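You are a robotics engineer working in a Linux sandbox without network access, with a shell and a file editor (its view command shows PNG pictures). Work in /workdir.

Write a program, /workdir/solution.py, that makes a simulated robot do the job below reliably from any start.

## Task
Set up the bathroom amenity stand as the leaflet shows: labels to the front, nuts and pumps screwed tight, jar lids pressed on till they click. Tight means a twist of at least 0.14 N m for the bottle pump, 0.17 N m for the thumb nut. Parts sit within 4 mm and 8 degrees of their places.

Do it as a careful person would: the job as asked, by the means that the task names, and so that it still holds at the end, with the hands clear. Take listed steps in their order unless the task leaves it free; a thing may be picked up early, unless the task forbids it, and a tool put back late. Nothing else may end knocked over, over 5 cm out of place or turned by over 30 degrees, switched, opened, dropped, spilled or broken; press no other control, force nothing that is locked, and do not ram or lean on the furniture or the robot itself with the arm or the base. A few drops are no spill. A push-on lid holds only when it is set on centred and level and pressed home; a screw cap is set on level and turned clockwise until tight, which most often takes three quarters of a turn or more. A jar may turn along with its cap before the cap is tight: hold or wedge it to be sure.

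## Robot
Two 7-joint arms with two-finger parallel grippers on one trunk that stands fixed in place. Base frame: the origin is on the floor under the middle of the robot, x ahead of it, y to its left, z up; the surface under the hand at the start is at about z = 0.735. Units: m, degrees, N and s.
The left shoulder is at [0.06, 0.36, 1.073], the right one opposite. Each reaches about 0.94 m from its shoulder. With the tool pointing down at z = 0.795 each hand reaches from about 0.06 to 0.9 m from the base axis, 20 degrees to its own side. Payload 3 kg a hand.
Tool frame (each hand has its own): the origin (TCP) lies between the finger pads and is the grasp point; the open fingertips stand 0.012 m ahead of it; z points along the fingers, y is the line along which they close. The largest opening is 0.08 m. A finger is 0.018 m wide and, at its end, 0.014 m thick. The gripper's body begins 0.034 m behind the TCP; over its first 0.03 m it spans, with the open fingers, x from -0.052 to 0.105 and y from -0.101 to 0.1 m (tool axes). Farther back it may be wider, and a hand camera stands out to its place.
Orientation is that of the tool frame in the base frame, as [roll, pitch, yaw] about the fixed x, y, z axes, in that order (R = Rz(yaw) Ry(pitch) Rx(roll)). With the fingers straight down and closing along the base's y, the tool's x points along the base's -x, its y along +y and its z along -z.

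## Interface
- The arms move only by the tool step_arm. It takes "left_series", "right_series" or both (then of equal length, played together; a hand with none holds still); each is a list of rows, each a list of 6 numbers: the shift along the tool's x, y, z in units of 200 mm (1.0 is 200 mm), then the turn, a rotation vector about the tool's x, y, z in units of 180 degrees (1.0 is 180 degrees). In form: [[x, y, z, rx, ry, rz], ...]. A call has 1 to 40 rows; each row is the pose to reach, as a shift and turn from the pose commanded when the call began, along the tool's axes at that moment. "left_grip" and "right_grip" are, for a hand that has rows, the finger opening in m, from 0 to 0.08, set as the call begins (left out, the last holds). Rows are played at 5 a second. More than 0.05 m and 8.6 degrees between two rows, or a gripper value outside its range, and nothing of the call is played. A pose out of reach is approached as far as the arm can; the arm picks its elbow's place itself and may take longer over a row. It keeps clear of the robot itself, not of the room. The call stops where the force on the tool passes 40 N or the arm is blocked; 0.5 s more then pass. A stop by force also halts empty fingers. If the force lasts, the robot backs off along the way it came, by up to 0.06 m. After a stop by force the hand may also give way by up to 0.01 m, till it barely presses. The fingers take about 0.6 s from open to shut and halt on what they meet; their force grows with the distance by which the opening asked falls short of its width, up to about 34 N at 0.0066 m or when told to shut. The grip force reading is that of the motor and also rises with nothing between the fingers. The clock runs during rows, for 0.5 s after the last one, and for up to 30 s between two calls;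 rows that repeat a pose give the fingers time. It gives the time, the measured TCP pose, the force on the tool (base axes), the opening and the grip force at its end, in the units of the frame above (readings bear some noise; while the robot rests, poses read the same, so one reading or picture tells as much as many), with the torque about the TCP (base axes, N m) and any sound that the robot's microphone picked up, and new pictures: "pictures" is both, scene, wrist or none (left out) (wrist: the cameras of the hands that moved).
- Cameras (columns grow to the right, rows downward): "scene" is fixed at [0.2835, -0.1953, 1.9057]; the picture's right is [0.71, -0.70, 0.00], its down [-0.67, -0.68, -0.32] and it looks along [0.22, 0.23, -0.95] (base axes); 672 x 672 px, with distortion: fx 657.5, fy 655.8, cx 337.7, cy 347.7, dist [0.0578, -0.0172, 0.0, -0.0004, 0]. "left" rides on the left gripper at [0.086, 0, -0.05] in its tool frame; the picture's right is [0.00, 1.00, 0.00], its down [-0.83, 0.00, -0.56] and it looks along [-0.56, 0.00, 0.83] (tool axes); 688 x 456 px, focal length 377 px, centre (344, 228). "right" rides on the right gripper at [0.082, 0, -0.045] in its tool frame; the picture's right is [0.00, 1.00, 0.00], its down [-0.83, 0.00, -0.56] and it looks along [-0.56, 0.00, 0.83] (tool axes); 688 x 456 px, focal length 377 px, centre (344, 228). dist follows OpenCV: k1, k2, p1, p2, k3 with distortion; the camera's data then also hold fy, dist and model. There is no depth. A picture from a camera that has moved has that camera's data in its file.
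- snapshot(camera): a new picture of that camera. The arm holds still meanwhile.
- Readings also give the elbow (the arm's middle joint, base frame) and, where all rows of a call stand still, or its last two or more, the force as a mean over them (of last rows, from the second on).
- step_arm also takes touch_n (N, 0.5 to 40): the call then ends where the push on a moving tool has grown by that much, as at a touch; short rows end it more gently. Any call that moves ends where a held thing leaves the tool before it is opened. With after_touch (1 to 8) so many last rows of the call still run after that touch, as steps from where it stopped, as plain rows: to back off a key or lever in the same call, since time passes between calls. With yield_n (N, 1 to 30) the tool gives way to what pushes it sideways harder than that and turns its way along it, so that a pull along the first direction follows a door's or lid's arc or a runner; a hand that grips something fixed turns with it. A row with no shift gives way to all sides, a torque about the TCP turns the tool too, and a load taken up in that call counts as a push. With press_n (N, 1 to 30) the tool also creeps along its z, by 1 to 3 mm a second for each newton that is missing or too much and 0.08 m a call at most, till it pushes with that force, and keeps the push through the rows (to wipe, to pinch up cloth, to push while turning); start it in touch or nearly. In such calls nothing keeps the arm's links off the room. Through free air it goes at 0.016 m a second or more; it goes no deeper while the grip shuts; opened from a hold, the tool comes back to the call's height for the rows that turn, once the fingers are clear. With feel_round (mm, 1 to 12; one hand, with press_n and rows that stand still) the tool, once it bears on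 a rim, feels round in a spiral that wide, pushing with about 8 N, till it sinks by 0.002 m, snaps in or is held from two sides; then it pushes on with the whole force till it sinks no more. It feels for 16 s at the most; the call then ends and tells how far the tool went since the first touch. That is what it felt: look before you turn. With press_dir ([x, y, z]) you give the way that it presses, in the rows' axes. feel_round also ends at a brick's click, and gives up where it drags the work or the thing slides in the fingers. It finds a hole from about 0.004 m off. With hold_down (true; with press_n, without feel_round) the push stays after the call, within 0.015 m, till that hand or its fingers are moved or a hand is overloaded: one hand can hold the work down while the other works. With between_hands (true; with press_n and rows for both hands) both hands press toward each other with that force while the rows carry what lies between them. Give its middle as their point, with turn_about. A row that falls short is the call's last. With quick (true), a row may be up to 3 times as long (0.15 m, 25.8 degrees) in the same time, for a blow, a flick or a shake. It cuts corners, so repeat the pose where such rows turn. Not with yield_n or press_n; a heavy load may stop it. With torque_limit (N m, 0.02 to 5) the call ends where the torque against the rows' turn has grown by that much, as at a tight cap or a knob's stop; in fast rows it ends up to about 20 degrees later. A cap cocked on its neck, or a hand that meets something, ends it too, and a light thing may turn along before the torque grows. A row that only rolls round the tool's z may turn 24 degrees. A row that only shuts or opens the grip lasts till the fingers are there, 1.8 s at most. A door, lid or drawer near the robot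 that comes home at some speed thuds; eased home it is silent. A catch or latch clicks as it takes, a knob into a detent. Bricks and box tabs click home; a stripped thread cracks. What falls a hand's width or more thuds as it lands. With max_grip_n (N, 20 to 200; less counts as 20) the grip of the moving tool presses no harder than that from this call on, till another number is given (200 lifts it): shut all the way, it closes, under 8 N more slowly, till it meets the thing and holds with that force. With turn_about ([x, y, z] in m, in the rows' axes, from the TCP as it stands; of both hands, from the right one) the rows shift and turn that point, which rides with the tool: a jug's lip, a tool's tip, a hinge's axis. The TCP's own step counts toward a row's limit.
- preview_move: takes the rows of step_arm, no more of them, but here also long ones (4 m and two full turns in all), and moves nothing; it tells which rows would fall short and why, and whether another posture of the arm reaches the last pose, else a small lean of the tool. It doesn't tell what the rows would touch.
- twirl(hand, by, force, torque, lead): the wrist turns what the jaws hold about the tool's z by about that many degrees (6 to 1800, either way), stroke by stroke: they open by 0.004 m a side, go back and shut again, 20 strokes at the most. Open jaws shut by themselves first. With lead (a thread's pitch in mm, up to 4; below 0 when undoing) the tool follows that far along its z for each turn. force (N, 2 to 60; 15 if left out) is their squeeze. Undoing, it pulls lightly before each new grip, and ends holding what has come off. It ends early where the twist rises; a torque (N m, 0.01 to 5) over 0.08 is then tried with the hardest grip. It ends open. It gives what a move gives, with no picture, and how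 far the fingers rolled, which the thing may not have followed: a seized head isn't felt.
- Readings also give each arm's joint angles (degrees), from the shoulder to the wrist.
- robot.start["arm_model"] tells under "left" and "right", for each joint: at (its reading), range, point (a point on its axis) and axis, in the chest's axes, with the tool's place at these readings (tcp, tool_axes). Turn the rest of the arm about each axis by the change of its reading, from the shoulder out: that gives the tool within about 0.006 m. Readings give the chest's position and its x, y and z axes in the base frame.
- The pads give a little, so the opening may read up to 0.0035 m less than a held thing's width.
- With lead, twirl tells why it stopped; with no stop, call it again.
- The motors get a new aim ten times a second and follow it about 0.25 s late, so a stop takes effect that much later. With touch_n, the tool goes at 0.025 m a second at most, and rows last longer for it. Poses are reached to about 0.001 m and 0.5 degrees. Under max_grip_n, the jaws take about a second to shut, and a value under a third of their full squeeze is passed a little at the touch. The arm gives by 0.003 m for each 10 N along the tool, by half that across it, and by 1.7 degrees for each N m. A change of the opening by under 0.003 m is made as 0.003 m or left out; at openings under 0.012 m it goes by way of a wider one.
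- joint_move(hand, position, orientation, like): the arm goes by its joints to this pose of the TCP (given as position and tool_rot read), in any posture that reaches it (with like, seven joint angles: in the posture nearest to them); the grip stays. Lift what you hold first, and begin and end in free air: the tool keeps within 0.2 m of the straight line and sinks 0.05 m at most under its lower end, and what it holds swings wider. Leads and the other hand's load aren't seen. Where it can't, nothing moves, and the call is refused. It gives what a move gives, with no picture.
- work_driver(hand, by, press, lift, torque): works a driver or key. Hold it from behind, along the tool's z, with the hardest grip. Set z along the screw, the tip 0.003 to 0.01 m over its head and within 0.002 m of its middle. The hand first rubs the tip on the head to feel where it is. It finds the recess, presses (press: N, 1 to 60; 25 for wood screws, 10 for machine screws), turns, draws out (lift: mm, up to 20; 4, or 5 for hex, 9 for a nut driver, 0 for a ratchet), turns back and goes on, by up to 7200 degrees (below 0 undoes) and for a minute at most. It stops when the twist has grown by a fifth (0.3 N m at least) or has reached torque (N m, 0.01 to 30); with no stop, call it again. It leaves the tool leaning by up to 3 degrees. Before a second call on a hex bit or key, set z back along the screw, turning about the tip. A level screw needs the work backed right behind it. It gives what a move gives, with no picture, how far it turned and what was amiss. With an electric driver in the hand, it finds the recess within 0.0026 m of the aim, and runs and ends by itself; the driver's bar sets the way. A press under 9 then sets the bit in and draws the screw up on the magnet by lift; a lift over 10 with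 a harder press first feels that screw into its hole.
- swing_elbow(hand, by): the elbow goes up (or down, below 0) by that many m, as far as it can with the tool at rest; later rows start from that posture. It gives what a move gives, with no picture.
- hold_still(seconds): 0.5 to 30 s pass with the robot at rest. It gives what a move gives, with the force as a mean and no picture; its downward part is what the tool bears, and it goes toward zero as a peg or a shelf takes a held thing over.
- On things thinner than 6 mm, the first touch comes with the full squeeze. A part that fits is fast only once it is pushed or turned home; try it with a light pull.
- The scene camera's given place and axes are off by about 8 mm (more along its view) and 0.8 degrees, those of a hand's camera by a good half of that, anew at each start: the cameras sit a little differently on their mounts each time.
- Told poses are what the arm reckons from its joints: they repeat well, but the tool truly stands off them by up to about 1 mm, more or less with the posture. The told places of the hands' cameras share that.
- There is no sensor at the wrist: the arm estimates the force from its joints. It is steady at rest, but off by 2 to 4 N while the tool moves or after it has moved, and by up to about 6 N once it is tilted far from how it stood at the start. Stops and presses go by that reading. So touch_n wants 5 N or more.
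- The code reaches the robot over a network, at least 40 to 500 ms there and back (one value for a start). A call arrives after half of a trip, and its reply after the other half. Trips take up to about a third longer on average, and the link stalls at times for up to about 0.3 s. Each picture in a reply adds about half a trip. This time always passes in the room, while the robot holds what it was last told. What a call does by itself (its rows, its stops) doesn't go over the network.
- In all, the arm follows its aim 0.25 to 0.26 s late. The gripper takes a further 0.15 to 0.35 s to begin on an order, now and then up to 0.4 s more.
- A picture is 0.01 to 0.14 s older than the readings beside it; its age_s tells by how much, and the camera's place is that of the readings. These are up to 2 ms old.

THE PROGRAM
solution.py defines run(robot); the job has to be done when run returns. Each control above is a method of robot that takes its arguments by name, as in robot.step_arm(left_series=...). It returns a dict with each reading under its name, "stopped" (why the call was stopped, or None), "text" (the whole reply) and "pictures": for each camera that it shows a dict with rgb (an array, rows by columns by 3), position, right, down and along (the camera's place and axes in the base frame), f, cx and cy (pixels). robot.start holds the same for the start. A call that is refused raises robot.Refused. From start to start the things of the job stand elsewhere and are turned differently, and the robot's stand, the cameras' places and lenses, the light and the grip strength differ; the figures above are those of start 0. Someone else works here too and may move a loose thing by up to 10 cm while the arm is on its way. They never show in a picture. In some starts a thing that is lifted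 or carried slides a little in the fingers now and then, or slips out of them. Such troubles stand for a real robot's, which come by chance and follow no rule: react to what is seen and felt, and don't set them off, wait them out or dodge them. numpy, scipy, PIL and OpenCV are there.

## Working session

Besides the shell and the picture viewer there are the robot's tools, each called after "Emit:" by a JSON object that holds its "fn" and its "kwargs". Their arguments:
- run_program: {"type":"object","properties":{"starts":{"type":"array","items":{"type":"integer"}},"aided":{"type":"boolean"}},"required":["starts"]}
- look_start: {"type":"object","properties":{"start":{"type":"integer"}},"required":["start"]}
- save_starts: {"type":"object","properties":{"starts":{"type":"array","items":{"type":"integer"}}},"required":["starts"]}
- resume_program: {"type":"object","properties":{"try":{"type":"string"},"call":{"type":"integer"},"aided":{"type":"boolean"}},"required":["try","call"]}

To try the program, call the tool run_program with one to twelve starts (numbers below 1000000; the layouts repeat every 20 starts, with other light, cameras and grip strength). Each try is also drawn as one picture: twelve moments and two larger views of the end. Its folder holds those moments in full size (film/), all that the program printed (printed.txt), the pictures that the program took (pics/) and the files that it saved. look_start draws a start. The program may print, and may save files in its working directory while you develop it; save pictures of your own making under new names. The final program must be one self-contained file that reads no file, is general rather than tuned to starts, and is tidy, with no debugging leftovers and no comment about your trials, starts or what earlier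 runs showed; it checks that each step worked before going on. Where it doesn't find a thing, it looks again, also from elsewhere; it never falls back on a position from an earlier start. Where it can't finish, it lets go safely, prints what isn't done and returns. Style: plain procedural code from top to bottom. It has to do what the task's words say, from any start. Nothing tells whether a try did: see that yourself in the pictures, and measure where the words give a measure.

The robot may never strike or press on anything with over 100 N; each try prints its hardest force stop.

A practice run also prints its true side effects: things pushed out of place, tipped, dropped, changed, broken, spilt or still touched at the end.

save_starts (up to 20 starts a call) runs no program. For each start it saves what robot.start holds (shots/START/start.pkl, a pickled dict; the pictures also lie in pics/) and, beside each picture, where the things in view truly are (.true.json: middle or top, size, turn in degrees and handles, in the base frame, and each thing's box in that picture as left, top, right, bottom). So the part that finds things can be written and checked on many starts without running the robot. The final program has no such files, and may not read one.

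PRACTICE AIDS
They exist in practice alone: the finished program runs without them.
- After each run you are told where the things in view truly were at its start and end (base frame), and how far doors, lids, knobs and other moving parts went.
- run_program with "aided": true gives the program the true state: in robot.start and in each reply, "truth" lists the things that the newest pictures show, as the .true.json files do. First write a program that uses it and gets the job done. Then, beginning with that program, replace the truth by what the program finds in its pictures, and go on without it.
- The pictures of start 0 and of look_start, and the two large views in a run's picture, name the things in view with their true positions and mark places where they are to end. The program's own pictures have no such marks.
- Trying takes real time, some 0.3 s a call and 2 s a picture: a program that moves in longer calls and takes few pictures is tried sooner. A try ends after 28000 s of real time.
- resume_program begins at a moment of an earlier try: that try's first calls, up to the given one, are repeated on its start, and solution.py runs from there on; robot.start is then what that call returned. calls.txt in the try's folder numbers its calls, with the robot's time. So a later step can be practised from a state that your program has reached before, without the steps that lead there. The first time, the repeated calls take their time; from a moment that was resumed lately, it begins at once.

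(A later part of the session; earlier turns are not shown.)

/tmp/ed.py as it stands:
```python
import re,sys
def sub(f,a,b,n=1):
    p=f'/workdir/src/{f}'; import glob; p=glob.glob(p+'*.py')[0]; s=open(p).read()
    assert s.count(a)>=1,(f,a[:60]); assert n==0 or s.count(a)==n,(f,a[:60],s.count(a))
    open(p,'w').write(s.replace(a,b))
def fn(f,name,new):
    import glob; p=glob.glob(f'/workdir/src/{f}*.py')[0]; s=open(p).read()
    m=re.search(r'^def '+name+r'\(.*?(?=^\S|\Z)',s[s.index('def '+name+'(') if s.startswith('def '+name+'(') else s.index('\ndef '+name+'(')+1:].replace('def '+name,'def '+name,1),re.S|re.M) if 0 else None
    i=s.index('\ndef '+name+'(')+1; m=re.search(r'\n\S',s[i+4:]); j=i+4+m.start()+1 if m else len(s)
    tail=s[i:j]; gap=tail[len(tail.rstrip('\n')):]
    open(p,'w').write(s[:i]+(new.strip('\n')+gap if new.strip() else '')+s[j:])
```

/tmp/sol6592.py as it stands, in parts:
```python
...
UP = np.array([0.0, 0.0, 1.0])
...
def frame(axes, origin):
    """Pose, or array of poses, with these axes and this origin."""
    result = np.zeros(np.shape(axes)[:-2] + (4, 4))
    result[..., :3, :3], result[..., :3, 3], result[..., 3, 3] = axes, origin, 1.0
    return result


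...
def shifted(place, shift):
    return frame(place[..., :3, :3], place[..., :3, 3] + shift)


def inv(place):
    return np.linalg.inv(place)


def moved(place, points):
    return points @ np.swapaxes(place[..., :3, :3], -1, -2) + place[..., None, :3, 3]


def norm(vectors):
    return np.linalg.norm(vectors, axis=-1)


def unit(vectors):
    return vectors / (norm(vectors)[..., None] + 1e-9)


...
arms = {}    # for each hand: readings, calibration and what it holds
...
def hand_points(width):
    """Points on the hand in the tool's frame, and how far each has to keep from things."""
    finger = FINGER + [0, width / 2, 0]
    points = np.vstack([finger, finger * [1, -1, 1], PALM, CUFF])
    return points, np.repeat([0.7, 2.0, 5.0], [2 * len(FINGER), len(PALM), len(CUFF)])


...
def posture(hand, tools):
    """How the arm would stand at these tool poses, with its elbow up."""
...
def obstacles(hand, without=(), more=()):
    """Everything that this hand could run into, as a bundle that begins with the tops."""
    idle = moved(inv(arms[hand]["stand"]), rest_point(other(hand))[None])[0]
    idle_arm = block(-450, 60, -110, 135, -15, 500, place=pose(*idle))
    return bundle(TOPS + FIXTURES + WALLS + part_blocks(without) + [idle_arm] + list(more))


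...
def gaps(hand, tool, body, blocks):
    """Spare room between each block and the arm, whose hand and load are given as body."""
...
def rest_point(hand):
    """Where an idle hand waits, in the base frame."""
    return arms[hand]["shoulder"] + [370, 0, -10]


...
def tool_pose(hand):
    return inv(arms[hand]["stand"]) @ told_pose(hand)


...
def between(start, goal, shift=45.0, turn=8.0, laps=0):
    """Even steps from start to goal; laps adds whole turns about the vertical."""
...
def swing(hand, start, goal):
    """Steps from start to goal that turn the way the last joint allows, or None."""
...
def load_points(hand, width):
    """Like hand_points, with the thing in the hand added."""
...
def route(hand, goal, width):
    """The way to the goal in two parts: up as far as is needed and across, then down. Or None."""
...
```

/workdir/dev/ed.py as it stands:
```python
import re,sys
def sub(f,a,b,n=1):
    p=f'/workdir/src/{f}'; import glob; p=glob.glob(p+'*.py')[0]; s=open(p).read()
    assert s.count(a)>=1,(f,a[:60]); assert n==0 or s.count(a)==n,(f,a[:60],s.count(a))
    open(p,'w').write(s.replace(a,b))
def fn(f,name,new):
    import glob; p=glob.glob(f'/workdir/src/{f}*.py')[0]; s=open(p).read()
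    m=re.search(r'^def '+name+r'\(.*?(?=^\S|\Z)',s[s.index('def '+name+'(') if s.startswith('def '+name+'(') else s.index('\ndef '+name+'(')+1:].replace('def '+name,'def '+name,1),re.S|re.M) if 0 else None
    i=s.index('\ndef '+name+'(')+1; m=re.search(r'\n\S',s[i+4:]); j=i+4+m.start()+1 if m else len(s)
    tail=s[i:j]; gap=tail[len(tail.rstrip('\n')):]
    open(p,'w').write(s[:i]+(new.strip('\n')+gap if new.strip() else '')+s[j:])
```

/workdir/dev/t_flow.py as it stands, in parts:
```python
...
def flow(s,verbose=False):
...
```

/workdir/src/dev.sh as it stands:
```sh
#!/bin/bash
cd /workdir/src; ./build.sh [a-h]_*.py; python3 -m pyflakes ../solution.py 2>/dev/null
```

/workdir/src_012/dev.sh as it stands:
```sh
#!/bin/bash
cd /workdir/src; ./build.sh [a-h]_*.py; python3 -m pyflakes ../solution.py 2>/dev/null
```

```bash
cd /workdir; cat src/g_hands.py src/h_main.py src/z_dev.py
```

```text
# ---------------------------------------------------------------- handling

STILL = [np.zeros(6)]
THREADS = dict(nut=(1.0, 245, 32), pump=(3.0, 180, 40))  # lead, stroke and opening for the way back


def glide(hand, goal, step, **options):
    """Moves straight to the goal in steps of this length; tells why it stopped."""
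    return follow(hand, between(tool_pose(hand), goal, step, 3) + [goal] * 2, **options)


def grasp(name, move, force=200):
    """Checks from just above that the thing is still there, and shuts the fingers on it."""
    hand, thing = move["hand"], things[name]
    tool = thing["pose"] @ move["taken"]
    link["aim"] = hand, tool
    travel(hand, shifted(tool, 60 * way_out(tool)), move["wide"], picture=True)
    view = take_view(hand)
    place = fit_pose(name, thing["pose"], [view], (8, 6, 4, 3, 2), (2, 2, 0.3, 0.3, 0.3, 1))
    mark, share = agreement(name, place, view)
    log("before grasp", name, mark, share, as_step(place @ inv(pose(*place[:3, 3]))  @ inv(frame(thing["pose"][:3, :3], np.zeros(3))))[3:], (place - thing["pose"])[:3, 3], "view", view["id"])  # DEV
    if mark < 0.4 and share > 0.3:
        link["aim"] = None
        raise RuntimeError("it has been moved")
    if mark > 0.5:
        thing["pose"], tool = place, place @ move["taken"]
    stopped = glide(hand, shifted(tool, 42 * way_out(tool)), 10) or glide(hand, tool, 3, touch_n=9)
    if stopped and norm((tool_pose(hand) - tool)[:3, 3]) > 2.5:
        raise RuntimeError("the fingers met something")
    play(hand, STILL, 0, max_grip_n=force)
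    if not -4 < opening(hand) - move["width"] < 3 + move["spread"] or opening(hand) < 1:
        play(hand, STILL, move["wide"])
        raise RuntimeError("the fingers didn't find it")
    arms[hand].update(holds=name, grip=move["grip"], width=opening(hand))


def pick(name, move):
    """Takes the thing and lifts it clear; lets go again if it is held back."""
    grasp(name, move)
    hand, kind, tool = move["hand"], things[name]["kind"], tool_pose(move["hand"])
    lifted = shifted(tool, (85 if kind == "pump" else 60) * way_out(tool))
    if glide(hand, lifted, 5, touch_n=10 if kind in CAPS else 14):
        if holding(hand):
            glide(hand, tool, 2, touch_n=9)
            release(hand, move["wide"])
        raise RuntimeError("it can't be lifted")


def withdraw(hand):
    """Draws the open fingers away from a thing; gives a picture of it."""
    tool = tool_pose(hand)
    if glide(hand, shifted(tool, 60 * way_out(tool)), 5, picture=True, touch_n=11):
        glide(hand, tool, 3, touch_n=9)
        raise RuntimeError("the fingers are caught")
    return take_view(hand)


def release(hand, wide):
    """Lets go of the held thing; gives a picture of it."""
    arm = arms[hand]
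    things[arm["holds"]]["pose"] = tool_pose(hand) @ inv(arm["grip"])
    arm.update(holds=None, grip=None)
    play(hand, STILL, wide)
    return withdraw(hand)


def aim_at(name, target, view):
    """The target as this view shows it: by the stand, or by the bottle or jar that takes the part."""
    seen, base = stand_as_seen(view), things[name]["base"]
    if things[name]["kind"] in ("pump", "lid"):
        place = fit_pose(base, seen @ things[base]["goal"], [view], (6, 4, 3, 2), (1, 1, 0.1, 0.1, 0.1, 0.5))
        mark, share = agreement(base, place, view)
        log("base", base, mark, share, (place - seen @ things[base]["goal"])[:3, 3])  # DEV
        if mark < 0.15 and share > 0.35:
            things[base]["done"] = False
            raise RuntimeError(f"the {base} has left its place")
        if mark > 0.5 and share > 0.2:
            seen = shifted(seen, (place - seen @ things[base]["goal"])[:3, 3] * [1, 1, 0])
    return seen @ target


def lower(hand, goal, depth, beyond):
    """Lowers the held thing into a seat of this depth till it bears; tells how far it stays above it."""
    entry = shifted(goal, (depth + 5) * UP)
    stopped = glide(hand, entry, 6)
    if depth > 30 and not stopped:
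        stopped = glide(hand, shifted(goal, (depth - 8) * UP), 1.5, touch_n=7) \
            or glide(hand, shifted(goal, 8 * UP), 4, touch_n=8)
    if not stopped:
        glide(hand, shifted(goal, -beyond * UP), 1.2, touch_n=7)
    return (tool_pose(hand) - goal)[2, 3]


def feel_in(hand, goal):
    """Feels round on the rim for the seat; tells how far the thing stays above it."""
    play(hand, STILL * 5, press_n=8, feel_round=3, press_dir=(-tool_pose(hand)[2, :3]).tolist())
    return (tool_pose(hand) - goal)[2, 3]


def start_thread(hand, width):
    """Turns a cap that has been set on as far as the arm can in one go; gives the opening to leave it by."""
    name, grip = arms[hand]["holds"], arms[hand]["grip"]
    place, lead = tool_pose(hand) @ inv(grip), THREADS[things[name]["kind"]][0]
    path, wide, link["rooms"] = [], width + 5, {}
    for turn in range(8, 185, 8):
        turned = place @ pose(z=-lead * turn / 360 - min(turn / 50, 0.6), yaw=-turn)
        cost, room = room_cost(hand, name, shifted(turned, UP), grip, width)
        if not np.isfinite(cost + strain(hand, turned @ grip)):
            break
        path, wide = path + [turned @ grip], room
    log("start thread", len(path) * 8)  # DEV
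    if follow(hand, path + path[-1:], torque_limit=0.45):
        log("start thread stopped")  # DEV
    return wide


def put(name, move):
    """Carries the held thing to its target, seats it there and lets go; gives a picture of it."""
    hand, kind, arm = move["hand"], things[name]["kind"], arms[move["hand"]]
    final, depth, slack = move["final"], move["depth"], 1.4 if kind in THREADS else 3.5
    for _ in range(5):
        link["aim"] = hand, move["target"] @ arm["grip"]
        travel(hand, shifted(move["target"], (depth + 28) * UP) @ arm["grip"], picture=True)
        view = take_view(hand)
        if move["spread"] < 3 and fit_in_hand(view):
            link["rooms"] = {}
            move = dict(move, **best_put(hand, name, arm["grip"], move["width"], move["targets"], 20))
            if not np.isfinite(move["cost"]):
                raise RuntimeError("it has slid too far")
            continue
        goal = (aim_at(name, move["target"], view) if final else move["target"]) @ arm["grip"]
        above = lower(hand, goal, depth, 0 if kind == "soap" and final else 5 + move["spread"])
        log("lowered", name, above)  # DEV
        if final and slack < above < depth + 3 and kind not in ("bar", "soap") and holding(hand):
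            above = feel_in(hand, goal)
            log("felt", name, above, (tool_pose(hand) - goal)[:3, 3])  # DEV
        if not holding(hand):
            raise RuntimeError("it has slipped out")
        if above < (max(slack, 2) if final else 7 + move["spread"]):
            threaded = final and kind in THREADS
            return release(hand, start_thread(hand, move["width"]) if threaded else move["release"])
        glide(hand, shifted(goal, (depth + 15) * UP), 6)
    raise RuntimeError("it doesn't go into its seat")


def holding(hand):
    return arms[hand]["holds"] is not None and opening(hand) > 0.5 * arms[hand]["width"]


def best_station(name, holds, width, turn=0):
    """The cheapest hand and grip for working on a thing where it is, with room for a clockwise turn."""
    link["rooms"], place, best = {}, things[name]["pose"], NO_MOVE
    for hand in arms:
        costs = reach_cost(hand, place @ holds) + 0.3 * arms[hand]["resting"]
        spare = posture(hand, place @ holds)["roll"] - turn - ROLL_RANGE[hand][0]
        costs = np.where(spare > 10, costs + np.maximum(30 - spare, 0) / 25, np.inf)
        for index in np.argsort(costs):
            if costs[index] < best["cost"]:
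                room, wide = room_cost(hand, name, place, holds[index], width)
                if costs[index] + room < best["cost"]:
                    best = dict(cost=costs[index] + room, hand=hand, taken=holds[index], grip=holds[index],
                                width=width, spread=0, wide=wide)
    if best is NO_MOVE:
        raise RuntimeError("no hand has room there")
    return best


def clear_nozzle(hand):
    """Turns the jaws round a pump to where they have room to open wider than its nozzle reaches."""
    across = tool_pose(hand)[:3, 1]
    turns = np.degrees(np.arctan2(across[1], across[0])) + np.array([-360, -180, 0, 180, 360])
    able = np.abs(roll_of(hand) - turns - np.mean(ROLL_RANGE[hand])) < 150
    roll(hand, min(turns[able], key=abs))
    play(hand, STILL, 62)


def tighten(name):
    """Screws a cap down, stroke by stroke, till it no longer turns."""
    thing, kind = things[name], things[name]["kind"]
    lead, stroke, wide = THREADS[kind]
    thing["pose"] = levelled(kind, thing["pose"], 30)
    usual, width, _ = KINDS[kind]["grips"][0]
    holds = np.array([grip for grip, _, _ in KINDS[kind]["grips"] if norm((grip - usual)[:3, 2:].ravel()) < 0.01])
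    move = best_station(name, holds, width, stroke + 25)
    hand = move["hand"]
    grasp(name, move, 32)
    arms[hand]["holds"], home = None, tool_pose(hand)
    drop, ahead, stops = max(thing["pose"][2, 3] - thing["goal"][2, 3], 0) + 0.8, 0, 0
    due = 360 * drop / lead
    while stops < 3 and due > -900:
        if opening(hand) > width + 4:
            play(hand, STILL, 0)
        if abs(opening(hand) - width) > 4:
            play(hand, STILL, wide)
            raise RuntimeError("the fingers lost it")
        start, turn = tool_pose(hand), max(stroke - ahead, 25)
        sink, near = np.clip(drop - (home - start)[2, 3], 0, lead * turn / 360), stops or due < turn
        stopped = roll(hand, turn, (0, 0, sink), 10 if near else 23.5, torque_limit=0.28 if near else 0.38)
        turned = (as_step(inv(start) @ tool_pose(hand))[5] + 60) % 360 - 60
        play(hand, STILL, wide)
        log("stroke", name, bool(stopped), turned, (home - start)[2, 3], due, stops)  # DEV
        due, ahead = due - max(turned, 30), ahead + turned
        stops = stops + 1 if stopped and turned < 100 else int(bool(stopped))
        if ahead > stroke - 3 and stops < 3:
            ahead -= stroke
            roll(hand, -stroke)
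    thing["pose"] = pose(*tool_pose(hand)[:2, 3], thing["goal"][2, 3])
    if kind == "pump":
        clear_nozzle(hand)
    return withdraw(hand)


def press(name):
    """Presses a lid home with the fingertips."""
    things[name]["pose"] = levelled("lid", things[name]["pose"], 30)
    move = best_station(name, np.array([pose(z=36, yaw=yaw) @ DOWN for yaw in ROUND]), 0)
    hand, tool = move["hand"], things[name]["pose"] @ move["grip"]
    link["aim"] = hand, tool
    travel(hand, shifted(tool, 40 * UP), max(move["wide"] - 4, 0))
    glide(hand, tool, 8)
    if not glide(hand, shifted(tool, -11 * UP), 1.2, touch_n=7):
        raise RuntimeError("the fingers didn't find it")
    for force in (14, 22, 30):
        play(hand, STILL * 8, press_n=force)
        log("press", force, tool_pose(hand)[2, 3], link["heard"])  # DEV
        if "snap" in link["heard"] and force > 20:
            break
    return withdraw(hand)


def set_aside(hand):
    """Sets the held thing down at the first station that the hand can reach with it."""
    name, grip, width, link["rooms"] = arms[hand]["holds"], arms[hand]["grip"], arms[hand]["width"], {}
    for _, targets, depth, _ in stations(name, tool_pose(hand) @ inv(grip)):
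        move = best_put(hand, name, grip, width, targets, 14)
        if move is not NO_MOVE:
            put(name, dict(move, hand=hand, final=False, targets=targets, width=width, spread=0, depth=depth))
            return
    raise RuntimeError("there is no room to set it down")


def free_hand(hand, on_the_spot):
    """Backs the hand off into free air and rids it of what it holds."""
    arm, name = arms[hand], arms[hand]["holds"]
    play(hand, STILL * 3)
    tool = tool_pose(hand)
    if name and not holding(hand):
        log("lost", name)  # DEV
        place = tool @ inv(arm["grip"])
        things[name].update(pose=shifted(place, (BOARD - lowest(things[name]["kind"], place)) * UP), fell=True)
        arm.update(holds=None, grip=None)
    if arm["holds"] and on_the_spot:
        glide(hand, shifted(tool, -tool[2, 3] * UP), 2.5, touch_n=7)
        things[name]["fell"] = True
        release(hand, opening(hand) + 12)
    elif tool[2, 3] < 230:
        glide(hand, shifted(tool, 60 * way_out(tool)), 5, touch_n=20)
    if tool_pose(hand)[2, 3] > 170:
        square_elbow(hand)
    if arm["holds"]:
        set_aside(hand)


def recover():
    """After a mishap, brings the hand at work into free air with nothing in it."""
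    if link["aim"]:
        arms[link["aim"][0]]["failed"].append(link["aim"][1])
    for attempt in range(4):
        try:
            for hand in arms:
                if not arms[hand]["resting"]:
                    free_hand(hand, on_the_spot=attempt > 1)
            return
        except (RuntimeError, link["robot"].Refused) as trouble:
            log("TROUBLE in recover", trouble)  # DEV
            link["trouble"] = trouble
    raise RuntimeError(f"a hand can't be freed: {link['trouble']}")


# ---------------------------------------------------------------- the job


def offset_from_goal(name):
    """How far the part is from its place: sideways, in height and in degrees."""
    thing = things[name]
    kind, way = thing["kind"], (thing["pose"] - thing["goal"])[:3, 3]
    turn = angle(thing["pose"][:3, 2], UP)
    if kind != "pump" and len(KINDS[kind]["yaws"]) < 3:
        turn = min(norm(as_step(inv(thing["goal"] @ pose(yaw=yaw)) @ thing["pose"])[3:])
                   for yaw in KINDS[kind]["yaws"])
    return norm(way[:2]), way[2], turn


def advance(name, views):
    """Looks at the part and takes the next step with it; gives the pictures taken on leaving it."""
    thing = things[name]
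    if thing["base"] and not things[thing["base"]]["done"]:
        return []
    locate(name, views)
    kind, (aside, above, turn) = thing["kind"], offset_from_goal(name)
    log("offset", name, aside, above, turn)  # DEV
    if aside < 3.3 and turn < 6.5 and (thing["fastened"] and above < 2.5 if kind in CAPS else abs(above) < 3.3):
        thing["done"] = True
        return []
    if kind in CAPS and aside < 8 and turn < 12 and above < SEATS[kind][0] + 4:
        if thing["fastened"] < 2 or above < max(SEATS[kind][0] - 2, 2.5):
            view = press(name) if kind == "lid" else tighten(name)
            thing.update(fastened=thing["fastened"] + 1, fell=False)
            return [view]
    move = plan_move(name)
    thing.update(fastened=0, moves=thing["moves"] + (not move["final"]))
    pick(name, move)
    link["heard"] = ""
    return [put(name, move)]


def clear_bar(name, views):
    """Takes the bar off its supports, where the bottles would soon be in the hand's way."""
    locate(name, views)
    if things[name]["pose"][0, 3] < -125:
        return None
    move = plan_move(name, park=True)
    pick(name, move)
    return [put(name, move)]


def persist(step, name):
    """Repeats a step with a part till it has no more to do, with new tries after mishaps."""
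    views = []
    while things[name]["steps"] < 16:
        things[name]["steps"] += 1
        try:
            link["aim"] = None
            views = step(name, views)
            if not views:
                return
        except (RuntimeError, link["robot"].Refused) as trouble:
            log("TROUBLE", name, trouble)  # DEV
            link["trouble"], views = trouble, []
            recover()
    raise RuntimeError(f"the {name} can't be brought into its place ({link['trouble']})")


def inspect():
    """Looks the stand over and takes back the tick from loose parts that are no longer as they were left."""
    views = []
    for y in (110, -110, 0):
        aim = np.array([-25, y, 50.0])
        views.append(look(hand_for(aim), aim, 280, views[-1:]))
    for name, thing in things.items():
        chosen = best_views(views, middle_of(thing["kind"], thing["pose"]), name)
        log("inspect", name, [np.round(agreement(name, thing["pose"], view), 2).tolist() for view in chosen])  # DEV
        if thing["kind"] in ("sign", "jar", "lid", "mug", "dish", "soap") and chosen:
            thing["done"] = support(name, fit_pose(name, thing["pose"], chosen, (3, 2), [1] * 6), chosen) > 0.3


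def undone():
    return [name for name in things if not things[name]["done"]]


def run(robot):
    wake(robot)
    try:
        survey()
        persist(clear_bar, "locking bar")
        for last_look in (True, False):
            while undone():
                log("=====", undone()[0], link["reply"]["time_s"]); save_state(undone()[0])  # DEV
                persist(advance, undone()[0])
            if last_look:
                inspect()
    except (RuntimeError, robot.Refused) as trouble:
        print("Stopped:", trouble)
    for hand in arms:
        try:
            if not arms[hand]["resting"]:
                rest(hand)
        except (RuntimeError, robot.Refused) as trouble:
            print("Not back at rest:", trouble)
    print("Not done: " + ", ".join(undone()) if undone() else "The stand is set up.")


# ---- DEV
import pickle as _pickle, time as _time
_VIEWS, _T0, _CALLS = [], _time.time(), [0]
_LIMIT = 4200
np.set_printoptions(precision=2, suppress=True, linewidth=200)


def log(*a):
    with open("log.txt", "a") as f:
        print(*[round(float(x), 3) if isinstance(x, (float, np.floating)) else x for x in a], file=f)


def log_call(hand, steps, width, options):
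    r = link["reply"]; _CALLS[0] += 1
    if _time.time() - _T0 > _LIMIT:
        raise TimeoutError("dev time limit")
    extra = [l for l in r["text"].split("\n") if not l.startswith(("left_", "right_", "chest", "time", "stops so", "stopped")) and "joints allow" not in l and "hardest press" not in l]
    p = posture(hand, tool_pose(hand)); t = tool_pose(hand)
    log(f"  c{_CALLS[0]} {hand[0]} t{r['time_s']} n{len(steps)} w{width and round(width, 1)}", {k: v for k, v in options.items() if not k.startswith(hand) and k != "pictures"} or "", t[:3, 3].round(1), t[:3, 2], "W", round(opening(hand), 1), "F", reading(hand, "wrist_force"),
        "q", [round(q) for q in reading(hand, "joint angles")], "model", round(float(p["fold"])), round(float(p["roll"])), (r["stopped"] or "")[:110], extra or "")
    with open("post.txt", "a") as f:
        print(hand, *told_pose(hand)[:3].ravel(), *reading(hand, "joint angles"), *reading(hand, "elbow"), file=f)


def log_elbow(hand, before, square):
    after = np.array(reading(hand, "joint angles"))
    log("  e", hand[0], before.round(), "->", after.round(), "want", square.round(), link["reply"]["stopped"] or "")


def log_view(view, picture):
    view["id"] = len(_VIEWS)
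    _VIEWS.append({**{k: v for k, v in view.items() if k != "rgb"}, "png": cv2.imencode(".png", np.asarray(picture["rgb"]))[1], "call": _CALLS[0], "truth": link["reply"].get("truth"),
                   "things": {n: dict(t) for n, t in things.items()}, "holds": arms[view["hand"]]["holds"], "grip": arms[view["hand"]]["grip"]})


def dump():
    _pickle.dump(dict(views=_VIEWS, arms=arms, things=things), open("views.pkl", "wb"))
    log("real", _time.time() - _T0, "cpu", _time.process_time())


def save_state(name):
    _pickle.dump(dict(arms=arms, things=things, wall=WALLS[3], call=_CALLS[0]), open(f"state_{list(things).index(name):02d}.pkl", "wb"))


_run, _persist = globals().get("run"), globals().get("persist")


def persist(step, name):
    try:
        _persist(step, name)
    except RuntimeError as e:
        log("GAVE UP", name, e); print("gave up", name, e)
        link["gave"] = link.get("gave", 0) + 1; things[name]["done"] = True
        if link["gave"] > 2:
            raise


def run(robot):
    import traceback
    try:
        _run(robot)
    except Exception:
        log(traceback.format_exc()); print(traceback.format_exc()[-500:])
    finally:
        dump()
```

```bash
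cd /workdir; cat > /tmp/t.py <<'E'
import sys; sys.path.insert(0,'/workdir/dev')
import t_flow,off,traceback
from t_flow import *
c0=t_flow.code
def code(*a):
    S=c0(*a); r0=S.route; g0=S.go
    def go(h,g,*a,**k):
        B=S.obstacles(h,[S.arms[h]['holds']])
        print('go',h,S.tool_pose(h)[:3,3].round(),'->',g[:3,3].round(),g[:3,2].round(2),[f.name for f in traceback.extract_stack()[-4:-1]],S.gaps(h,g,S.hand_points(80),B)[-1].round(),flush=True)
        try: g0(h,g,*a,**k)
        except RuntimeError as e:
            print(e); 
            if 'no free' in str(e): sys.exit()
            raise
    S.go=go; return S
t_flow.code=code; flow(2)
E
OMP_NUM_THREADS=1 python /tmp/t.py 2>&1 | tail -12
```

```text
go right [ 135. -110.  231.] -> [-203. -260.  228.] [ 0.  0. -1.] ['sweep', 'look', 'travel'] 388.0
go right [-203. -260.  228.] -> [-194. -473.  228.] [ 0.  0. -1.] ['sweep', 'look', 'travel'] 577.0
go right [-194. -473.  228.] -> [  86. -493.  228.] [ 0.  0. -1.] ['sweep', 'look', 'travel'] 609.0
go right [  86. -493.  228.] -> [ 109. -208.  228.] [ 0.  0. -1.] ['sweep', 'look', 'travel'] 400.0
go right [ 109. -208.  228.] -> [ 108. -378.  228.] [ 0.  0. -1.] ['sweep', 'look', 'travel'] 531.0
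go right [ 108. -378.  228.] -> [149.  -0. 180.] [ 0.34 -0.   -0.94] ['locate', 'look', 'travel'] 237.0
go right [149.  -0. 180.] -> [138. -91. 150.] [ 0.05  0.3  -0.95] ['locate', 'look', 'travel'] 360.0
go right [138. -91. 150.] -> [139.   2.  92.] [ 0.25  0.22 -0.94] ['grasp', 'grasp', 'travel'] 262.0
go right [139.   2.  92.] -> [-170.  242.   55.] [ 0.    0.24 -0.97] ['clear_bar', 'put', 'travel'] 34.0
go right [-170.  242.   75.] -> [-168.  238.  160.] [-0.17  0.3  -0.94] ['locate', 'look', 'travel'] 26.0
go right [-168.  238.  160.] -> [-254. -341.  327.] [-0. -0. -1.] ['look', 'travel', 'rest'] 469.0
no free way for the right hand
```

```bash
cd /workdir; cat > /tmp/e.py <<'E'
import sys; sys.path.insert(0,'/workdir/dev')
from ed import *
fn('b','route','''def route(hand, goal, width):
    """The way to the goal in two parts: up as far as is needed and across, then down. Or None.

    Where room is short at the outset, it may stay so, but may not get any shorter.
    """
    start, blocks = tool_pose(hand), obstacles(hand, [arms[hand]["holds"]])
    body = load_points(hand, width)
    least = np.minimum(gaps(hand, start, body, blocks) - 0.01, 0)
    base = max(min(start[2, 3], 170), goal[2, 3])
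    if not arms[hand]["holds"] and norm((goal - start)[:2, 3]) > 40:
        base = max(base, 150)
    levels = [base + rise for rise in (0, 25, 50, 80, 120, 170)] + [z for z in (240, 160) if z < base]
    inward = unit((moved(inv(arms[hand]["stand"]), rest_point(hand)[None])[0] - start[:3, 3]) * [1, 1, 0])
    best, best_merit = None, -np.inf
    for detour, level in itertools.product((False, True), levels):
        price = 0.03 * abs(level - base) + 3 * detour
        if best_merit > 17.3 - price:
            continue
        corners = first, last = [shifted(end, UP * max(level - end[2, 3], 0)) for end in (start, goal)]
        if detour:
            pivot = first[:3, 3] + 150 * inward
            corners = [first, frame(first[:3, :3], pivot), frame(last[:3, :3], pivot), last]
        legs = [swing(hand, a, b) for a, b in zip(corners, corners[1:])]
        if None in legs:
            continue
        room = np.min([gaps(hand, place, body, blocks) for place in sum(legs, [first])], 0)
        if (room > least).all() and min(room.min(), 18) - price > best_merit:
            up = between(start, first, 35) + [first] if first[2, 3] > start[2, 3] + 1 else []
            best = sum((leg + leg[-1:] for leg in legs), up)[:-1], between(last, goal, 35) + [goal]
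            best_merit = min(room.min(), 18) - price
    return best
''')
E
python /tmp/e.py; src/dev.sh; export OMP_NUM_THREADS=1; (python dev/t_flow.py 2 0 1 3 5 6 > /tmp/f1.txt 2>&1 &  python dev/t_flow.py 10 13 15 16 17 19 > /tmp/f2.txt 2>&1; wait); cat /tmp/f1.txt /tmp/f2.txt
```

```text
2110 ../solution.py
2 [685. -20.] cpu 44 sim 1660: locking bar right relay 8.8; body lotion bottle left relay 16.9; body lotion bottle right final 5.9; right thumb nut left relay 1.0; The stand is set up.
0 [588. -20.] cpu 51 sim 1641: locking bar right relay 1.7; shampoo bottle left relay 6.2; soap dish left relay 2.7; The stand is set up.
1 [ 686. -171.] cpu 39 sim 1606: locking bar right relay 4.5; body lotion pump left final 4.4; The stand is set up.
3 [685. -70.] cpu 38 sim 1602: locking bar right relay 6.4; right thumb nut left relay 1.0; The stand is set up.
5 [587. -70.] cpu 84 sim 1741: locking bar right relay 1.3; shampoo bottle left relay 8.2; shampoo bottle right relay 7.2; right mug right relay 10.2; right mug left final 6.3; soap dish left relay 2.0; The stand is set up.
6 [ 635. -120.] cpu 39 sim 1736: locking bar right relay 1.1; shower gel bottle left relay 7.7; shower gel bottle right relay 7.2; right thumb nut left relay 1.0; soap dish left relay 1.5; The stand is set up.
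10 [586. -19.] cpu 61 sim 1707: locking bar right relay 1.2; shampoo bottle left relay 7.4; shampoo bottle right relay 7.2; right mug right relay 8.4; right mug left final 6.3; The stand is set up.
13 [686.  29.] cpu 42 sim 1608: locking bar left relay 7.5; shampoo bottle left relay 7.0; shampoo bottle right final 5.7; The stand is set up.
15 [ 686. -120.] cpu 45 sim 1643: locking bar right relay 5.4; right thumb nut left relay 1.2; soap dish right relay 2.9; The stand is set up.
16 [687. -20.] cpu 47 sim 1675: locking bar right relay 10.0; shampoo bottle left relay 8.3; shampoo bottle right relay 7.2; right thumb nut left relay 1.0; The stand is set up.
17 [ 585. -171.] cpu 92 sim 1648: locking bar right relay 1.8; shampoo bottle left relay 7.7; TROUBLE shampoo bottle no free way for the left hand; shampoo bottle left relay 11.9; shampoo bottle left relay 16.0; shampoo bottle left relay 19.2; shampoo bottle right final 7.9; The stand is set up.
19 [635. -20.] cpu 32 sim 1565: locking bar right relay 3.7; The stand is set up.
```

```bash
cd /workdir; cat > /tmp/t.py <<'E'
import sys; sys.path.insert(0,'/workdir/dev')
import t_flow,off,traceback
from t_flow import *
c0=t_flow.code
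def code(*a):
    S=c0(*a); r0=S.route; g0=S.go
    def go(h,g,*a,**k):
        B=S.obstacles(h,[S.arms[h]['holds']]); t=S.tool_pose(h)
        print('go',h,t[:3,3].round(),'->',g[:3,3].round(),g[:3,2].round(2),[f.name for f in traceback.extract_stack()[-4:-1]],flush=True)
        try: g0(h,g,*a,**k)
        except RuntimeError as e:
            print(e); 
            if 'no free' in str(e):
                print(t,g,S.posture(h,t),S.posture(h,g))
                for z in (0,50,100,200):
                    a,b=S.shifted(t,z*S.UP),S.shifted(g,(t[2,3]-g[2,3]+z)*S.UP)
                    for laps in (0,1,-1):
                        P=np.array([a]+S.between(a,b,laps=laps)); arm=S.posture(h,P); print(z,laps,arm['roll'].round(),arm['span'].min(),arm['span'].max(),arm['twist'].max(), min(S.gaps(h,p,S.load_points(h,50),B).min() for p in P))
                sys.exit()
            raise
    S.go=go; return S
t_flow.code=code; flow(17)
E
OMP_NUM_THREADS=1 python /tmp/t.py 2>&1 | tail -48
```

```text
go left [-155.  531.  326.] -> [141. 146. 231.] [ 0.  0. -1.] ['survey', 'look', 'travel']
go left [141. 146. 231.] -> [-198.  288.  228.] [ 0.  0. -1.] ['sweep', 'look', 'travel']
go left [-198.  288.  228.] -> [-171.  492.  228.] [ 0.  0. -1.] ['sweep', 'look', 'travel']
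go left [-171.  492.  228.] -> [136. 358. 228.] [ 0.  0. -1.] ['sweep', 'look', 'travel']
go left [136. 358. 228.] -> [164. 362. 228.] [ 0.  0. -1.] ['sweep', 'look', 'travel']
go left [164. 362. 228.] -> [ 25. 359. 244.] [-0.17  0.3  -0.94] ['sweep', 'look', 'travel']
go left [ 25. 359. 244.] -> [-155.  531.  326.] [ 0.  0. -1.] ['look', 'travel', 'rest']
go right [-155. -189.  327.] -> [ 135. -110.  231.] [ 0.  0. -1.] ['survey', 'look', 'travel']
go right [ 135. -110.  231.] -> [-184. -207.  228.] [ 0.  0. -1.] ['sweep', 'look', 'travel']
go right [-184. -207.  228.] -> [-213. -420.  228.] [ 0.  0. -1.] ['sweep', 'look', 'travel']
go right [-213. -420.  228.] -> [  86. -493.  228.] [ 0.  0. -1.] ['sweep', 'look', 'travel']
go right [  86. -493.  228.] -> [ 214. -333.  228.] [ 0.  0. -1.] ['sweep', 'look', 'travel']
go right [ 214. -333.  228.] -> [  16. -268.  228.] [ 0.  0. -1.] ['sweep', 'look', 'travel']
go right [  16. -268.  228.] -> [117.  31. 172.] [ 0.  0. -1.] ['locate', 'look', 'travel']
go right [117.  31. 172.] -> [130. -43. 172.] [ 0.  0. -1.] ['locate', 'look', 'travel']
go right [130. -43. 172.] -> [154.  -0.  94.] [ 0.  0. -1.] ['grasp', 'grasp', 'travel']
go right [154.  -0.  94.] -> [-280.  232.   42.] [-0.  0. -1.] ['clear_bar', 'put', 'travel']
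go right [-280.  232.   74.] -> [-231.  232.  152.] [ 0.  0. -1.] ['locate', 'look', 'travel']
go right [-231.  232.  152.] -> [-155. -189.  327.] [ 0.  0. -1.] ['look', 'travel', 'rest']
go left [-155.  531.  326.] -> [-11. 473. 170.] [ 0.  0. -1.] ['locate', 'look', 'travel']
go left [-11. 473. 170.] -> [ 26. 441. 170.] [ 0.  0. -1.] ['locate', 'look', 'travel']
go left [ 26. 441. 170.] -> [ 41. 467.  82.] [ 0. -0. -1.] ['grasp', 'grasp', 'travel']
no free way for the left hand
[[ -0.17  -0.98  -0.    26.39]
 [ -0.98   0.17   0.   441.33]
 [ -0.     0.    -1.   170.25]
 [  0.     0.     0.     1.  ]] [[ -0.26   0.97   0.    40.98]
 [  0.97   0.26  -0.   467.37]
 [ -0.     0.    -1.    82.01]
 [  0.     0.     0.     1.  ]] {'wrist': array([-60.46, 455.48, 377.25]), 'forearm': array([ 0.63, -0.1 , -0.77]), 'side': array([0.16, 0.99, 0.  ]), 'span': np.float64(472.1186034077134), 'wring': np.float64(-1.495411446667449e-14), 'roll': np.float64(89.25689617989292), 'fold': np.float64(39.722008185449376), 'twist': np.float64(0.003623703019728404)} {'wrist': array([-46.48, 477.23, 289.01]), 'forearm': array([ 0.5 , -0.06, -0.87]), 'side': array([ 0.11,  0.99, -0.  ]), 'span': np.float64(483.4627770136643), 'wring': np.float64(0.001711247002675105), 'roll': np.float64(-68.38790288216669), 'fold': np.float64(30.093717337387243), 'twist': np.float64(0.003930420771232465)}
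0 0 [ 89.  81.  73.  66.  58.  50.  42.  34.  26.  18.  10.   3.  -5. -13. -21. -29. -37. -45. -53. -61. -68.] 472.1186034077134 482.96819928926914 0.003820935924468409 -20.41619384601836
0 1 [  89.   97.  105.  113.  120.  128. -224. -216. -208. -201. -193. -185. -177. -170. -162. -154. -146. -138. -131. -123. -115. -107. -100.  -92.  -84.  -76.  -68.] 472.1186034077134 482.96819928926914 0.00410806016792491 -32.46975289779857
0 -1 [  89.   81.   73.   65.   57.   49.   41.   34.   26.   18.   10.    2.   -6.  -14.  -22.  -30.  -38.  -46.  -54.  -62.  -70.  -78.  -86.  -94. -102. -110. -118. -126. -134. -142. -150. -158. -166.
 -174. -182. -189. -197. -205. -213. -221.  131.  123.  115.  107.   99.   91.   83.   75.   67.   59.   51.   43.   35.   27.   19.   11.    3.   -5.  -13.  -21.  -29.  -37.  -44.  -52.  -60.  -68.] 472.1186034077134 482.96819928926914 0.004155923249299296 -25.39278128644264
50 0 [ 89.  81.  73.  66.  58.  50.  42.  34.  26.  18.  10.   3.  -5. -13. -21. -29. -37. -45. -53. -61. -68.] 479.1006593829616 489.79526531257335 0.0037761207712103217 -20.41619384601836
50 1 [  89.   97.  105.  113.  120.  128. -224. -216. -208. -201. -193. -185. -177. -170. -162. -154. -146. -138. -131. -123. -115. -107. -100.  -92.  -84.  -76.  -68.] 479.1006593829616 489.79526531257335 0.004000695396283367 -32.46975289779857
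50 -1 [  89.   81.   73.   65.   57.   49.   41.   34.   26.   18.   10.    2.   -6.  -14.  -22.  -30.  -38.  -46.  -54.  -62.  -70.  -78.  -86.  -94. -102. -110. -118. -126. -134. -142. -150. -158. -166.
 -174. -182. -189. -197. -205. -213. -221.  131.  123.  115.  107.   99.   91.   83.   75.   67.   59.   51.   43.   35.   27.   19.   11.    3.   -5.  -13.  -21.  -29.  -37.  -44.  -52.  -60.  -68.] 479.1006593829616 489.79526531257335 0.004038423352677358 -25.39278128644264
100 0 [ 89.  81.  73.  66.  58.  50.  42.  34.  26.  18.  10.   3.  -5. -13. -21. -29. -37. -45. -53. -61. -68.] 491.0996924866984 501.5381563971997 0.003740533959235081 -20.41619384601836
100 1 [  89.   97.  105.  113.  120.  128. -224. -216. -208. -201. -193. -185. -177. -170. -162. -154. -146. -138. -131. -123. -115. -107. -100.  -92.  -84.  -76.  -68.] 491.0996924866984 501.5381563971997 0.003914467349171837 -32.46975289779857
100 -1 [  89.   81.   73.   65.   57.   49.   41.   34.   26.   18.   10.    2.   -6.  -14.  -22.  -30.  -38.  -46.  -54.  -62.  -70.  -78.  -86.  -94. -102. -110. -118. -126. -134. -142. -150. -158. -166.
 -174. -182. -189. -197. -205. -213. -221.  131.  123.  115.  107.   99.   91.   83.   75.   67.   59.   51.   43.   35.   27.   19.   11.    3.   -5.  -13.  -21.  -29.  -37.  -44.  -52.  -60.  -68.] 491.0996924866984 501.5381563971997 0.0039438855386083735 -25.39278128644264
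200 0 [ 89.  81.  73.  66.  58.  50.  42.  34.  26.  18.  10.   3.  -5. -13. -21. -29. -37. -45. -53. -61. -68.] 528.6415044654125 538.3518952558682 0.003689010202762343 -20.41619384601836
200 1 [  89.   97.  105.  113.  120.  128. -224. -216. -208. -201. -193. -185. -177. -170. -162. -154. -146. -138. -131. -123. -115. -107. -100.  -92.  -84.  -76.  -68.] 528.6415044654125 538.3518952558682 0.003787952557450623 -32.46975289779857
200 -1 [  89.   81.   73.   65.   57.   49.   41.   34.   26.   18.   10.    2.   -6.  -14.  -22.  -30.  -38.  -46.  -54.  -62.  -70.  -78.  -86.  -94. -102. -110. -118. -126. -134. -142. -150. -158. -166.
 -174. -182. -189. -197. -205. -213. -221.  131.  123.  115.  107.   99.   91.   83.   75.   67.   59.   51.   43.   35.   27.   19.   11.    3.   -5.  -13.  -21.  -29.  -37.  -44.  -52.  -60.  -68.] 528.6415044654125 538.3518952558682 0.0038048759490991353 -25.39278128644264
```

```bash
cd /workdir; sed -n 95,291p src/a_shapes.py
```

```text
def bundle(blocks):
    """The blocks as arrays: inverse poses, half sizes and corner radii."""
    places, halves, corners = zip(*blocks)
    return inv(np.array(places)), np.array(halves), np.array(corners, float)


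def distances(blocks, points):
    """Signed distance from each block of a bundle to each point."""
    inverse, half, corner = blocks
    local = np.abs(moved(inverse, points)) - half[:, None]
    x, y = local[..., 0] + corner[:, None], local[..., 1] + corner[:, None]
    side = np.hypot(np.maximum(x, 0), np.maximum(y, 0)) + np.minimum(np.maximum(x, y), 0)
    side, z = side - corner[:, None], local[..., 2]
    return np.hypot(np.maximum(side, 0), np.maximum(z, 0)) + np.minimum(np.maximum(side, z), 0)


def patch(xs, ys, zs):
    """All points that have one each of these coordinates."""
    return np.stack(np.meshgrid(xs, ys, zs), -1).reshape(-1, 3).astype(float)


def shell(blocks, spacing):
    """Points that cover the surface of these blocks."""
    points = []
    for place, half, corner in blocks:
        grid = patch(*(np.linspace(-h, h, int(np.ceil(2 * h / spacing)) + 1) for h in half))
        grid = grid[(np.abs(grid) > half - 1e-6).any(1)]
        core = np.clip(grid[:, :2], corner - half[:2], half[:2] - corner)
        out = grid[:, :2] - core
        grid[:, :2] = core + unit(out) * np.minimum(norm(out), corner)[:, None]
        points.append(moved(place, grid))
    return np.vstack(points)


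def grips(width, heights, yaws, leans, cost=0.0, backs=(0,), spots=((0, 0),)):
    """Ways to hold a thing: the tool's pose in the thing's frame, the width there and a cost."""
    return [(pose(*spot, z, yaw, lean) @ DOWN @ pose(z=-back), width, cost + 0.15 * rank + back / 20)
            for rank, (spot, z) in enumerate((spot, z) for spot in spots for z in heights)
            for yaw in yaws for lean in leans for back in backs]


ROUND, SQUARE = range(0, 360, 15), range(0, 360, 90)
SLIGHT = (0, 6, -6, 12, -12, 19, -19, 26, -26, 34, -34)
SLANT = SLIGHT + (45, -45, 56, -56, 68, -68)
STEEP = SLANT + (79, -79, 90, -90, 101, -101, 112, -112)
BELOW = [180 + lean for lean in SLANT]
LABEL = np.array([[-22, -17.1, 23], [-22, 17.1, 23], [-22, 17.1, 62.7], [-22, -17.1, 62.7]])
CARD = np.array([[0, -27.5, 0], [0, 27.5, 0], [0, 27.5, 74], [0, -27.5, 74]])
AHEAD = np.array([1.0, 0.0, 0.0])
ON_ITS_SIDE = [pose(pitch=90) @ pose(yaw=yaw) for yaw in SQUARE]
ON_ITS_HEAD = [pose(pitch=180)]

# solids: convex pieces of the outline; lines: sharp edges, with the way they face; blocks: the room
# that the thing takes; yaws: turns about its axis that leave its place the same; rests: ways to lie;
# settle: the tilt from which it safely drops on to its foot.
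KINDS = {
    "bottle": dict(
        solids=[stack((0, 20, 20, 3), (2.5, 22, 22, 4.8), (76.6, 21.9, 21.9, 4.8), (79, 19, 19, 3.8)),
                stack((79, 10.7), (101, 10.7), (102, 10))],
        lines=[(ring(102, 7.7), UP), (LABEL, -AHEAD)],
        blocks=[block(-22, 22, -22, 22, 0, 79, 4.8), rod(10.7, 79, 102)],
        grips=grips(21.4, [95], ROUND, SLANT)
        + grips(44, [48, 60, 35, 72, 22], SQUARE, STEEP, 0.3, (0, 10, 18)),
        yaws=[0], rests=ON_ITS_SIDE, settle=7),
    "bar": dict(
        solids=[stack((0, 19, 130, 0, 4), (8, 19, 130, 0, 4))],
        lines=[(ring(8, 12.4) + [0, y, 0], UP) for y in (-65, 0, 65)]
        + [(ring(8, 3.7, count=16) + [0, y, 0], UP) for y in (-115, 115)],
        blocks=[block(-19, 19, -130, 130, 0, 8)],
        grips=grips(38, [13.7, 9], (90, 270), (0,))
        + grips(38, [14.7, 9], (90, 270), SLIGHT[1:], 0.3, spots=((0, 0), (0, 20), (0, -20))),
        yaws=[0, 180], rests=[], settle=14),
    "nut": dict(
        solids=[stack((0, 11), (1, 11.9), (11, 11.9), (17, 10.4))],
        lines=[(ring(17, 10.4), UP)],
        blocks=[rod(11.8, 0, 17)],
        grips=grips(23, [14.5], ROUND, SLIGHT) + grips(23, [12], ROUND, STEEP, 0.2, (3, 6))
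        + grips(23, [4], ROUND, BELOW, 0.2, (2, 6)),
        yaws=ROUND, rests=ON_ITS_SIDE[:1] + ON_ITS_HEAD, settle=24),
    "pump": dict(
        solids=[stack((0, 15), (15.5, 14.8), (19, 12.5)), stack((23, 10.7), (36, 10.7), (37, 9.8)),
                moved(pose(z=33.05, pitch=-90), stack((5, 2.65, 3.2, 1.8, 16), (24.4, 2.65, 3.2, 1.8, 16))),
                stack((-73, 2.5, 2.5, 2.5, 12), (0, 2.5, 2.5, 2.5, 12))],
        lines=[],
        blocks=[rod(15, 0, 17), rod(11, 17, 37), block(-24.5, 0, -3.2, 3.2, 30.5, 36), rod(2.5, -73, 0)],
        grips=grips(30, [15, 17.5], [yaw for yaw in ROUND if abs(yaw % 180 - 90) > 40], SLIGHT)
        + grips(30, [12, 15], ROUND, STEEP[9:], 0.2, (2, 5)),
        yaws=[0], rests=ON_ITS_SIDE, settle=0),
    "sign": dict(
        solids=[stack((0, 2.4, 27.5, 0, 4), (74, 2.4, 27.5, 0, 4))],
        lines=[(CARD + 2.4 * way, way) for way in (AHEAD, -AHEAD)],
        blocks=[block(-2.4, 2.4, -27.5, 27.5, 0, 74)],
        grips=grips(4.8, [68], (90, 270), SLIGHT)
        + grips(55, [62, 50], (0, 180), STEEP, 1.0, (0, 11, 13.5, 16, 19)),
        yaws=[0, 180], rests=ON_ITS_SIDE[:1], settle=0),
    "jar": dict(
        solids=[stack((0, 21), (1.2, 22), (52, 22.1))],
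        lines=[(ring(52, 18.8), UP), (ring(52, 22.1), UP)],
        blocks=[rod(22, 0, 52)],
        grips=grips(44, [44, 50, 30], ROUND, STEEP) + grips(44, [22, 10], ROUND, BELOW),
        yaws=ROUND, rests=ON_ITS_SIDE[:1] + ON_ITS_HEAD, settle=14),
    "lid": dict(
        solids=[stack((6.5, 22.4), (17, 22.4), (17.4, 22.1)), stack((0, 18.3), (6.5, 18.3))],
        lines=[(ring(17.4, 22.1), UP), (ring(0, 18.3), -UP)],
        blocks=[rod(22.5, 6.5, 17.5), rod(18.3, 0, 6.5)],
        grips=grips(44.5, [19], ROUND, SLANT) + grips(44.5, [3.5, 1], ROUND, BELOW),
        yaws=ROUND, rests=ON_ITS_SIDE[:1] + ON_ITS_HEAD, settle=24),
    "mug": dict(
        solids=[stack((0, 24.9), (1.5, 25.9), (78, 28.6))],
        lines=[(ring(78, 25.3), UP), (ring(78, 28.6), UP)],
        blocks=[rod(27.3, 0, 39), rod(28.6, 39, 78)],
        grips=grips(57, [70, 77], ROUND, SLANT) + grips(55.5, [52, 38], ROUND, STEEP, 0.3, (0, 8))
        + grips(54.5, [26, 14], ROUND, BELOW, 0, (0, 8)),
        yaws=ROUND, rests=[pose(pitch=88)] + ON_ITS_HEAD, settle=14),
    "dish": dict(
        solids=[stack((0, 25.2, 36.5, 4.4), (1.5, 26.4, 37.7, 5.4), (24, 26.8, 38.1, 5.4))],
        lines=[(ring(24, 23.7, 35, 2.4), UP), (ring(24, 26.7, 38, 5.4), UP)],
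        blocks=[block(-26.7, 26.7, -38, 38, 0, 8, 5.4), block(-26.7, -23.7, -35, 35, 8, 24),
                block(23.7, 26.7, -35, 35, 8, 24), block(-24, 24, -38, -35, 8, 24),
                block(-24, 24, 35, 38, 8, 24)],
        grips=grips(53.4, [24.5, 18], (90, 270), SLANT) + grips(53.4, [6, 0], (90, 270), BELOW)
        + grips(3, [24.5], (90, 270), SLIGHT, 0.3, spots=((-25.2, 0), (25.2, 0)))
        + grips(3, [25], (0, 180), SLANT, 1.0, spots=((0, -36.5), (0, 36.5))),
        yaws=[0, 180], rests=ON_ITS_SIDE[:2] + ON_ITS_HEAD, settle=24),
    "soap": dict(
        solids=[stack(*[(z, 18 - cut, 28 - cut, 7.7 - cut)
                        for rise, cut in ((6.7, 0), (3.5, 0.8), (1.1, 3.1), (0, 6.5))
                        for z in (rise, 26 - rise)])],
        lines=[],
        blocks=[block(-18, 18, -28, 28, 0, 26, 7.7)],
        grips=grips(56, [24.5], (0, 180), SLIGHT[:5]) + grips(56, [18], (0, 180), STEEP, 0.3, (0, 6))
        + grips(36, [18], (90, 270), STEEP, 0.3, (0, 6)),
        yaws=[0, 180], rests=ON_ITS_SIDE[:2], settle=24),
}

# What tells a thing's foot from its top: light points, dark points and the way they face.
PRINTS = dict(nut=[(ring(0, 7.5, count=12), ring(0, 1.2, count=6), -UP)],
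              sign=[(patch(2.4 * way[0], range(-10, 11, 2), (61, 62.5, 64)),
                     patch(2.4 * way[0], range(-10, 11, 2), (11.5, 13)), way) for way in (AHEAD, -AHEAD)])

# The stand: heights, light-floored pockets (x, y, half sizes, corner radius) and posts.
BOARD, FLOOR, SLAB, POST, STUD = 9.0, 16.9, 27.4, 98.0, 115.0
SLAB_OUTLINE = (-1.0, 0.0, 85.35, 186.7, 0.0)
POCKETS = [(45, y, 22.5, 22.5, 0) for y in (107, 42, -23)] \
    + [(-45, y, 27.1, 27.1, 27.1) for y in (148, 78)] \
    + [(-45, y, 22.6, 22.6, 22.6) for y in (12, -50)] + [(-45, -132.2, 27.65, 38.8, 0)]
POSTS = (157, -73)

# What stands fixed round the stand. The first blocks are tops on which things rest.
TOPS = [block(-385, 485, -614, 659, -100, 0), block(-120, 188, -428, 428, -50, BOARD),
        block(-86.4, 84.4, -186.7, 186.7, -50, SLAB)]
FIXTURES = [rod(8, SLAB, POST, 45, y) for y in POSTS] + [rod(2.7, POST, STUD, 45, y) for y in POSTS] \
    + [block(120, 170, 231, 414, 0, 90), block(10, 60, -412, -398, 0, 23),
       block(130, 180, 84, 92, 0, 21), block(130, 180, -92, -84, 0, 21)]
WALLS = [block(48, 900, 540, 760, -100, 1500), block(-900, 900, -900, -614, -100, 1500),
         block(485, 900, -900, 900, -100, 1500),
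         block(0, 200, -335, 335, -100, 310, place=pose(212, pitch=24))]

# The leaflet's steps: each part with its kind, its colour, its place and the part that it goes on.
PARTS = [
    ("shampoo bottle", "bottle", "orange", (45, 107, FLOOR), None),
    ("shower gel bottle", "bottle", "green", (45, 42, FLOOR), None),
    ("body lotion bottle", "bottle", "purple", (45, -23, FLOOR), None),
    ("locking bar", "bar", "metal", (45, 42, POST), None),
    ("left thumb nut", "nut", "brass", (45, 157, 106), "locking bar"),
    ("right thumb nut", "nut", "brass", (45, -73, 106), "locking bar"),
    ("shampoo pump", "pump", "black", (45, 107, 107), "shampoo bottle"),
    ("shower gel pump", "pump", "black", (45, 42, 107), "shower gel bottle"),
    ("body lotion pump", "pump", "black", (45, -23, 107), "body lotion bottle"),
    ("sign", "sign", "teal", (45.4, -138.2, FLOOR), None),
    ("blue jar", "jar", "blue", (-45, 12, FLOOR), None),
    ("pink jar", "jar", "pink", (-45, -50, FLOOR), None),
    ("blue jar's lid", "lid", "tan", (-45, 12, 62.4), "blue jar"),
    ("pink jar's lid", "lid", "tan", (-45, -50, 62.4), "pink jar"),
    ("right mug", "mug", "white", (-45, 78, FLOOR), None),
    ("left mug", "mug", "white", (-45, 148, FLOOR), None),
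    ("soap dish", "dish", "white", (-45, -132.2, FLOOR), None),
    ("soap", "soap", "yellow", (-45, -132.2, FLOOR + 8.2), "soap dish"),
]

# For each kind: how far over its place it is let go or starts to screw, and how deep it is in by then.
SEATS = dict(bottle=(0, 10.5), bar=(0, 21), nut=(6.4, 3), pump=(9.5, 76), sign=(0, 10.5), jar=(0, 10.5),
             lid=(0, 6.5), mug=(0, 10.5), dish=(0, 10.5), soap=(5.3, 13))
CAPS = ("nut", "pump", "lid")

# Where the holders beside the stand would have their parts; these are the first poses to be checked.
HOLDERS = dict(bar=[pose(155, 0, 21)], sign=[pose(35, -405, BOARD, 90)],
               pump=[pose(145, y, 90) for y in (261, 323, 385)])

# ---------------------------------------------------------------- state

arms = {}    # for each hand: readings, calibration and what it holds
things = {}  # for each part: kind, colour, pose and whether it is in its place
link = {}    # the robot and its last reply
```

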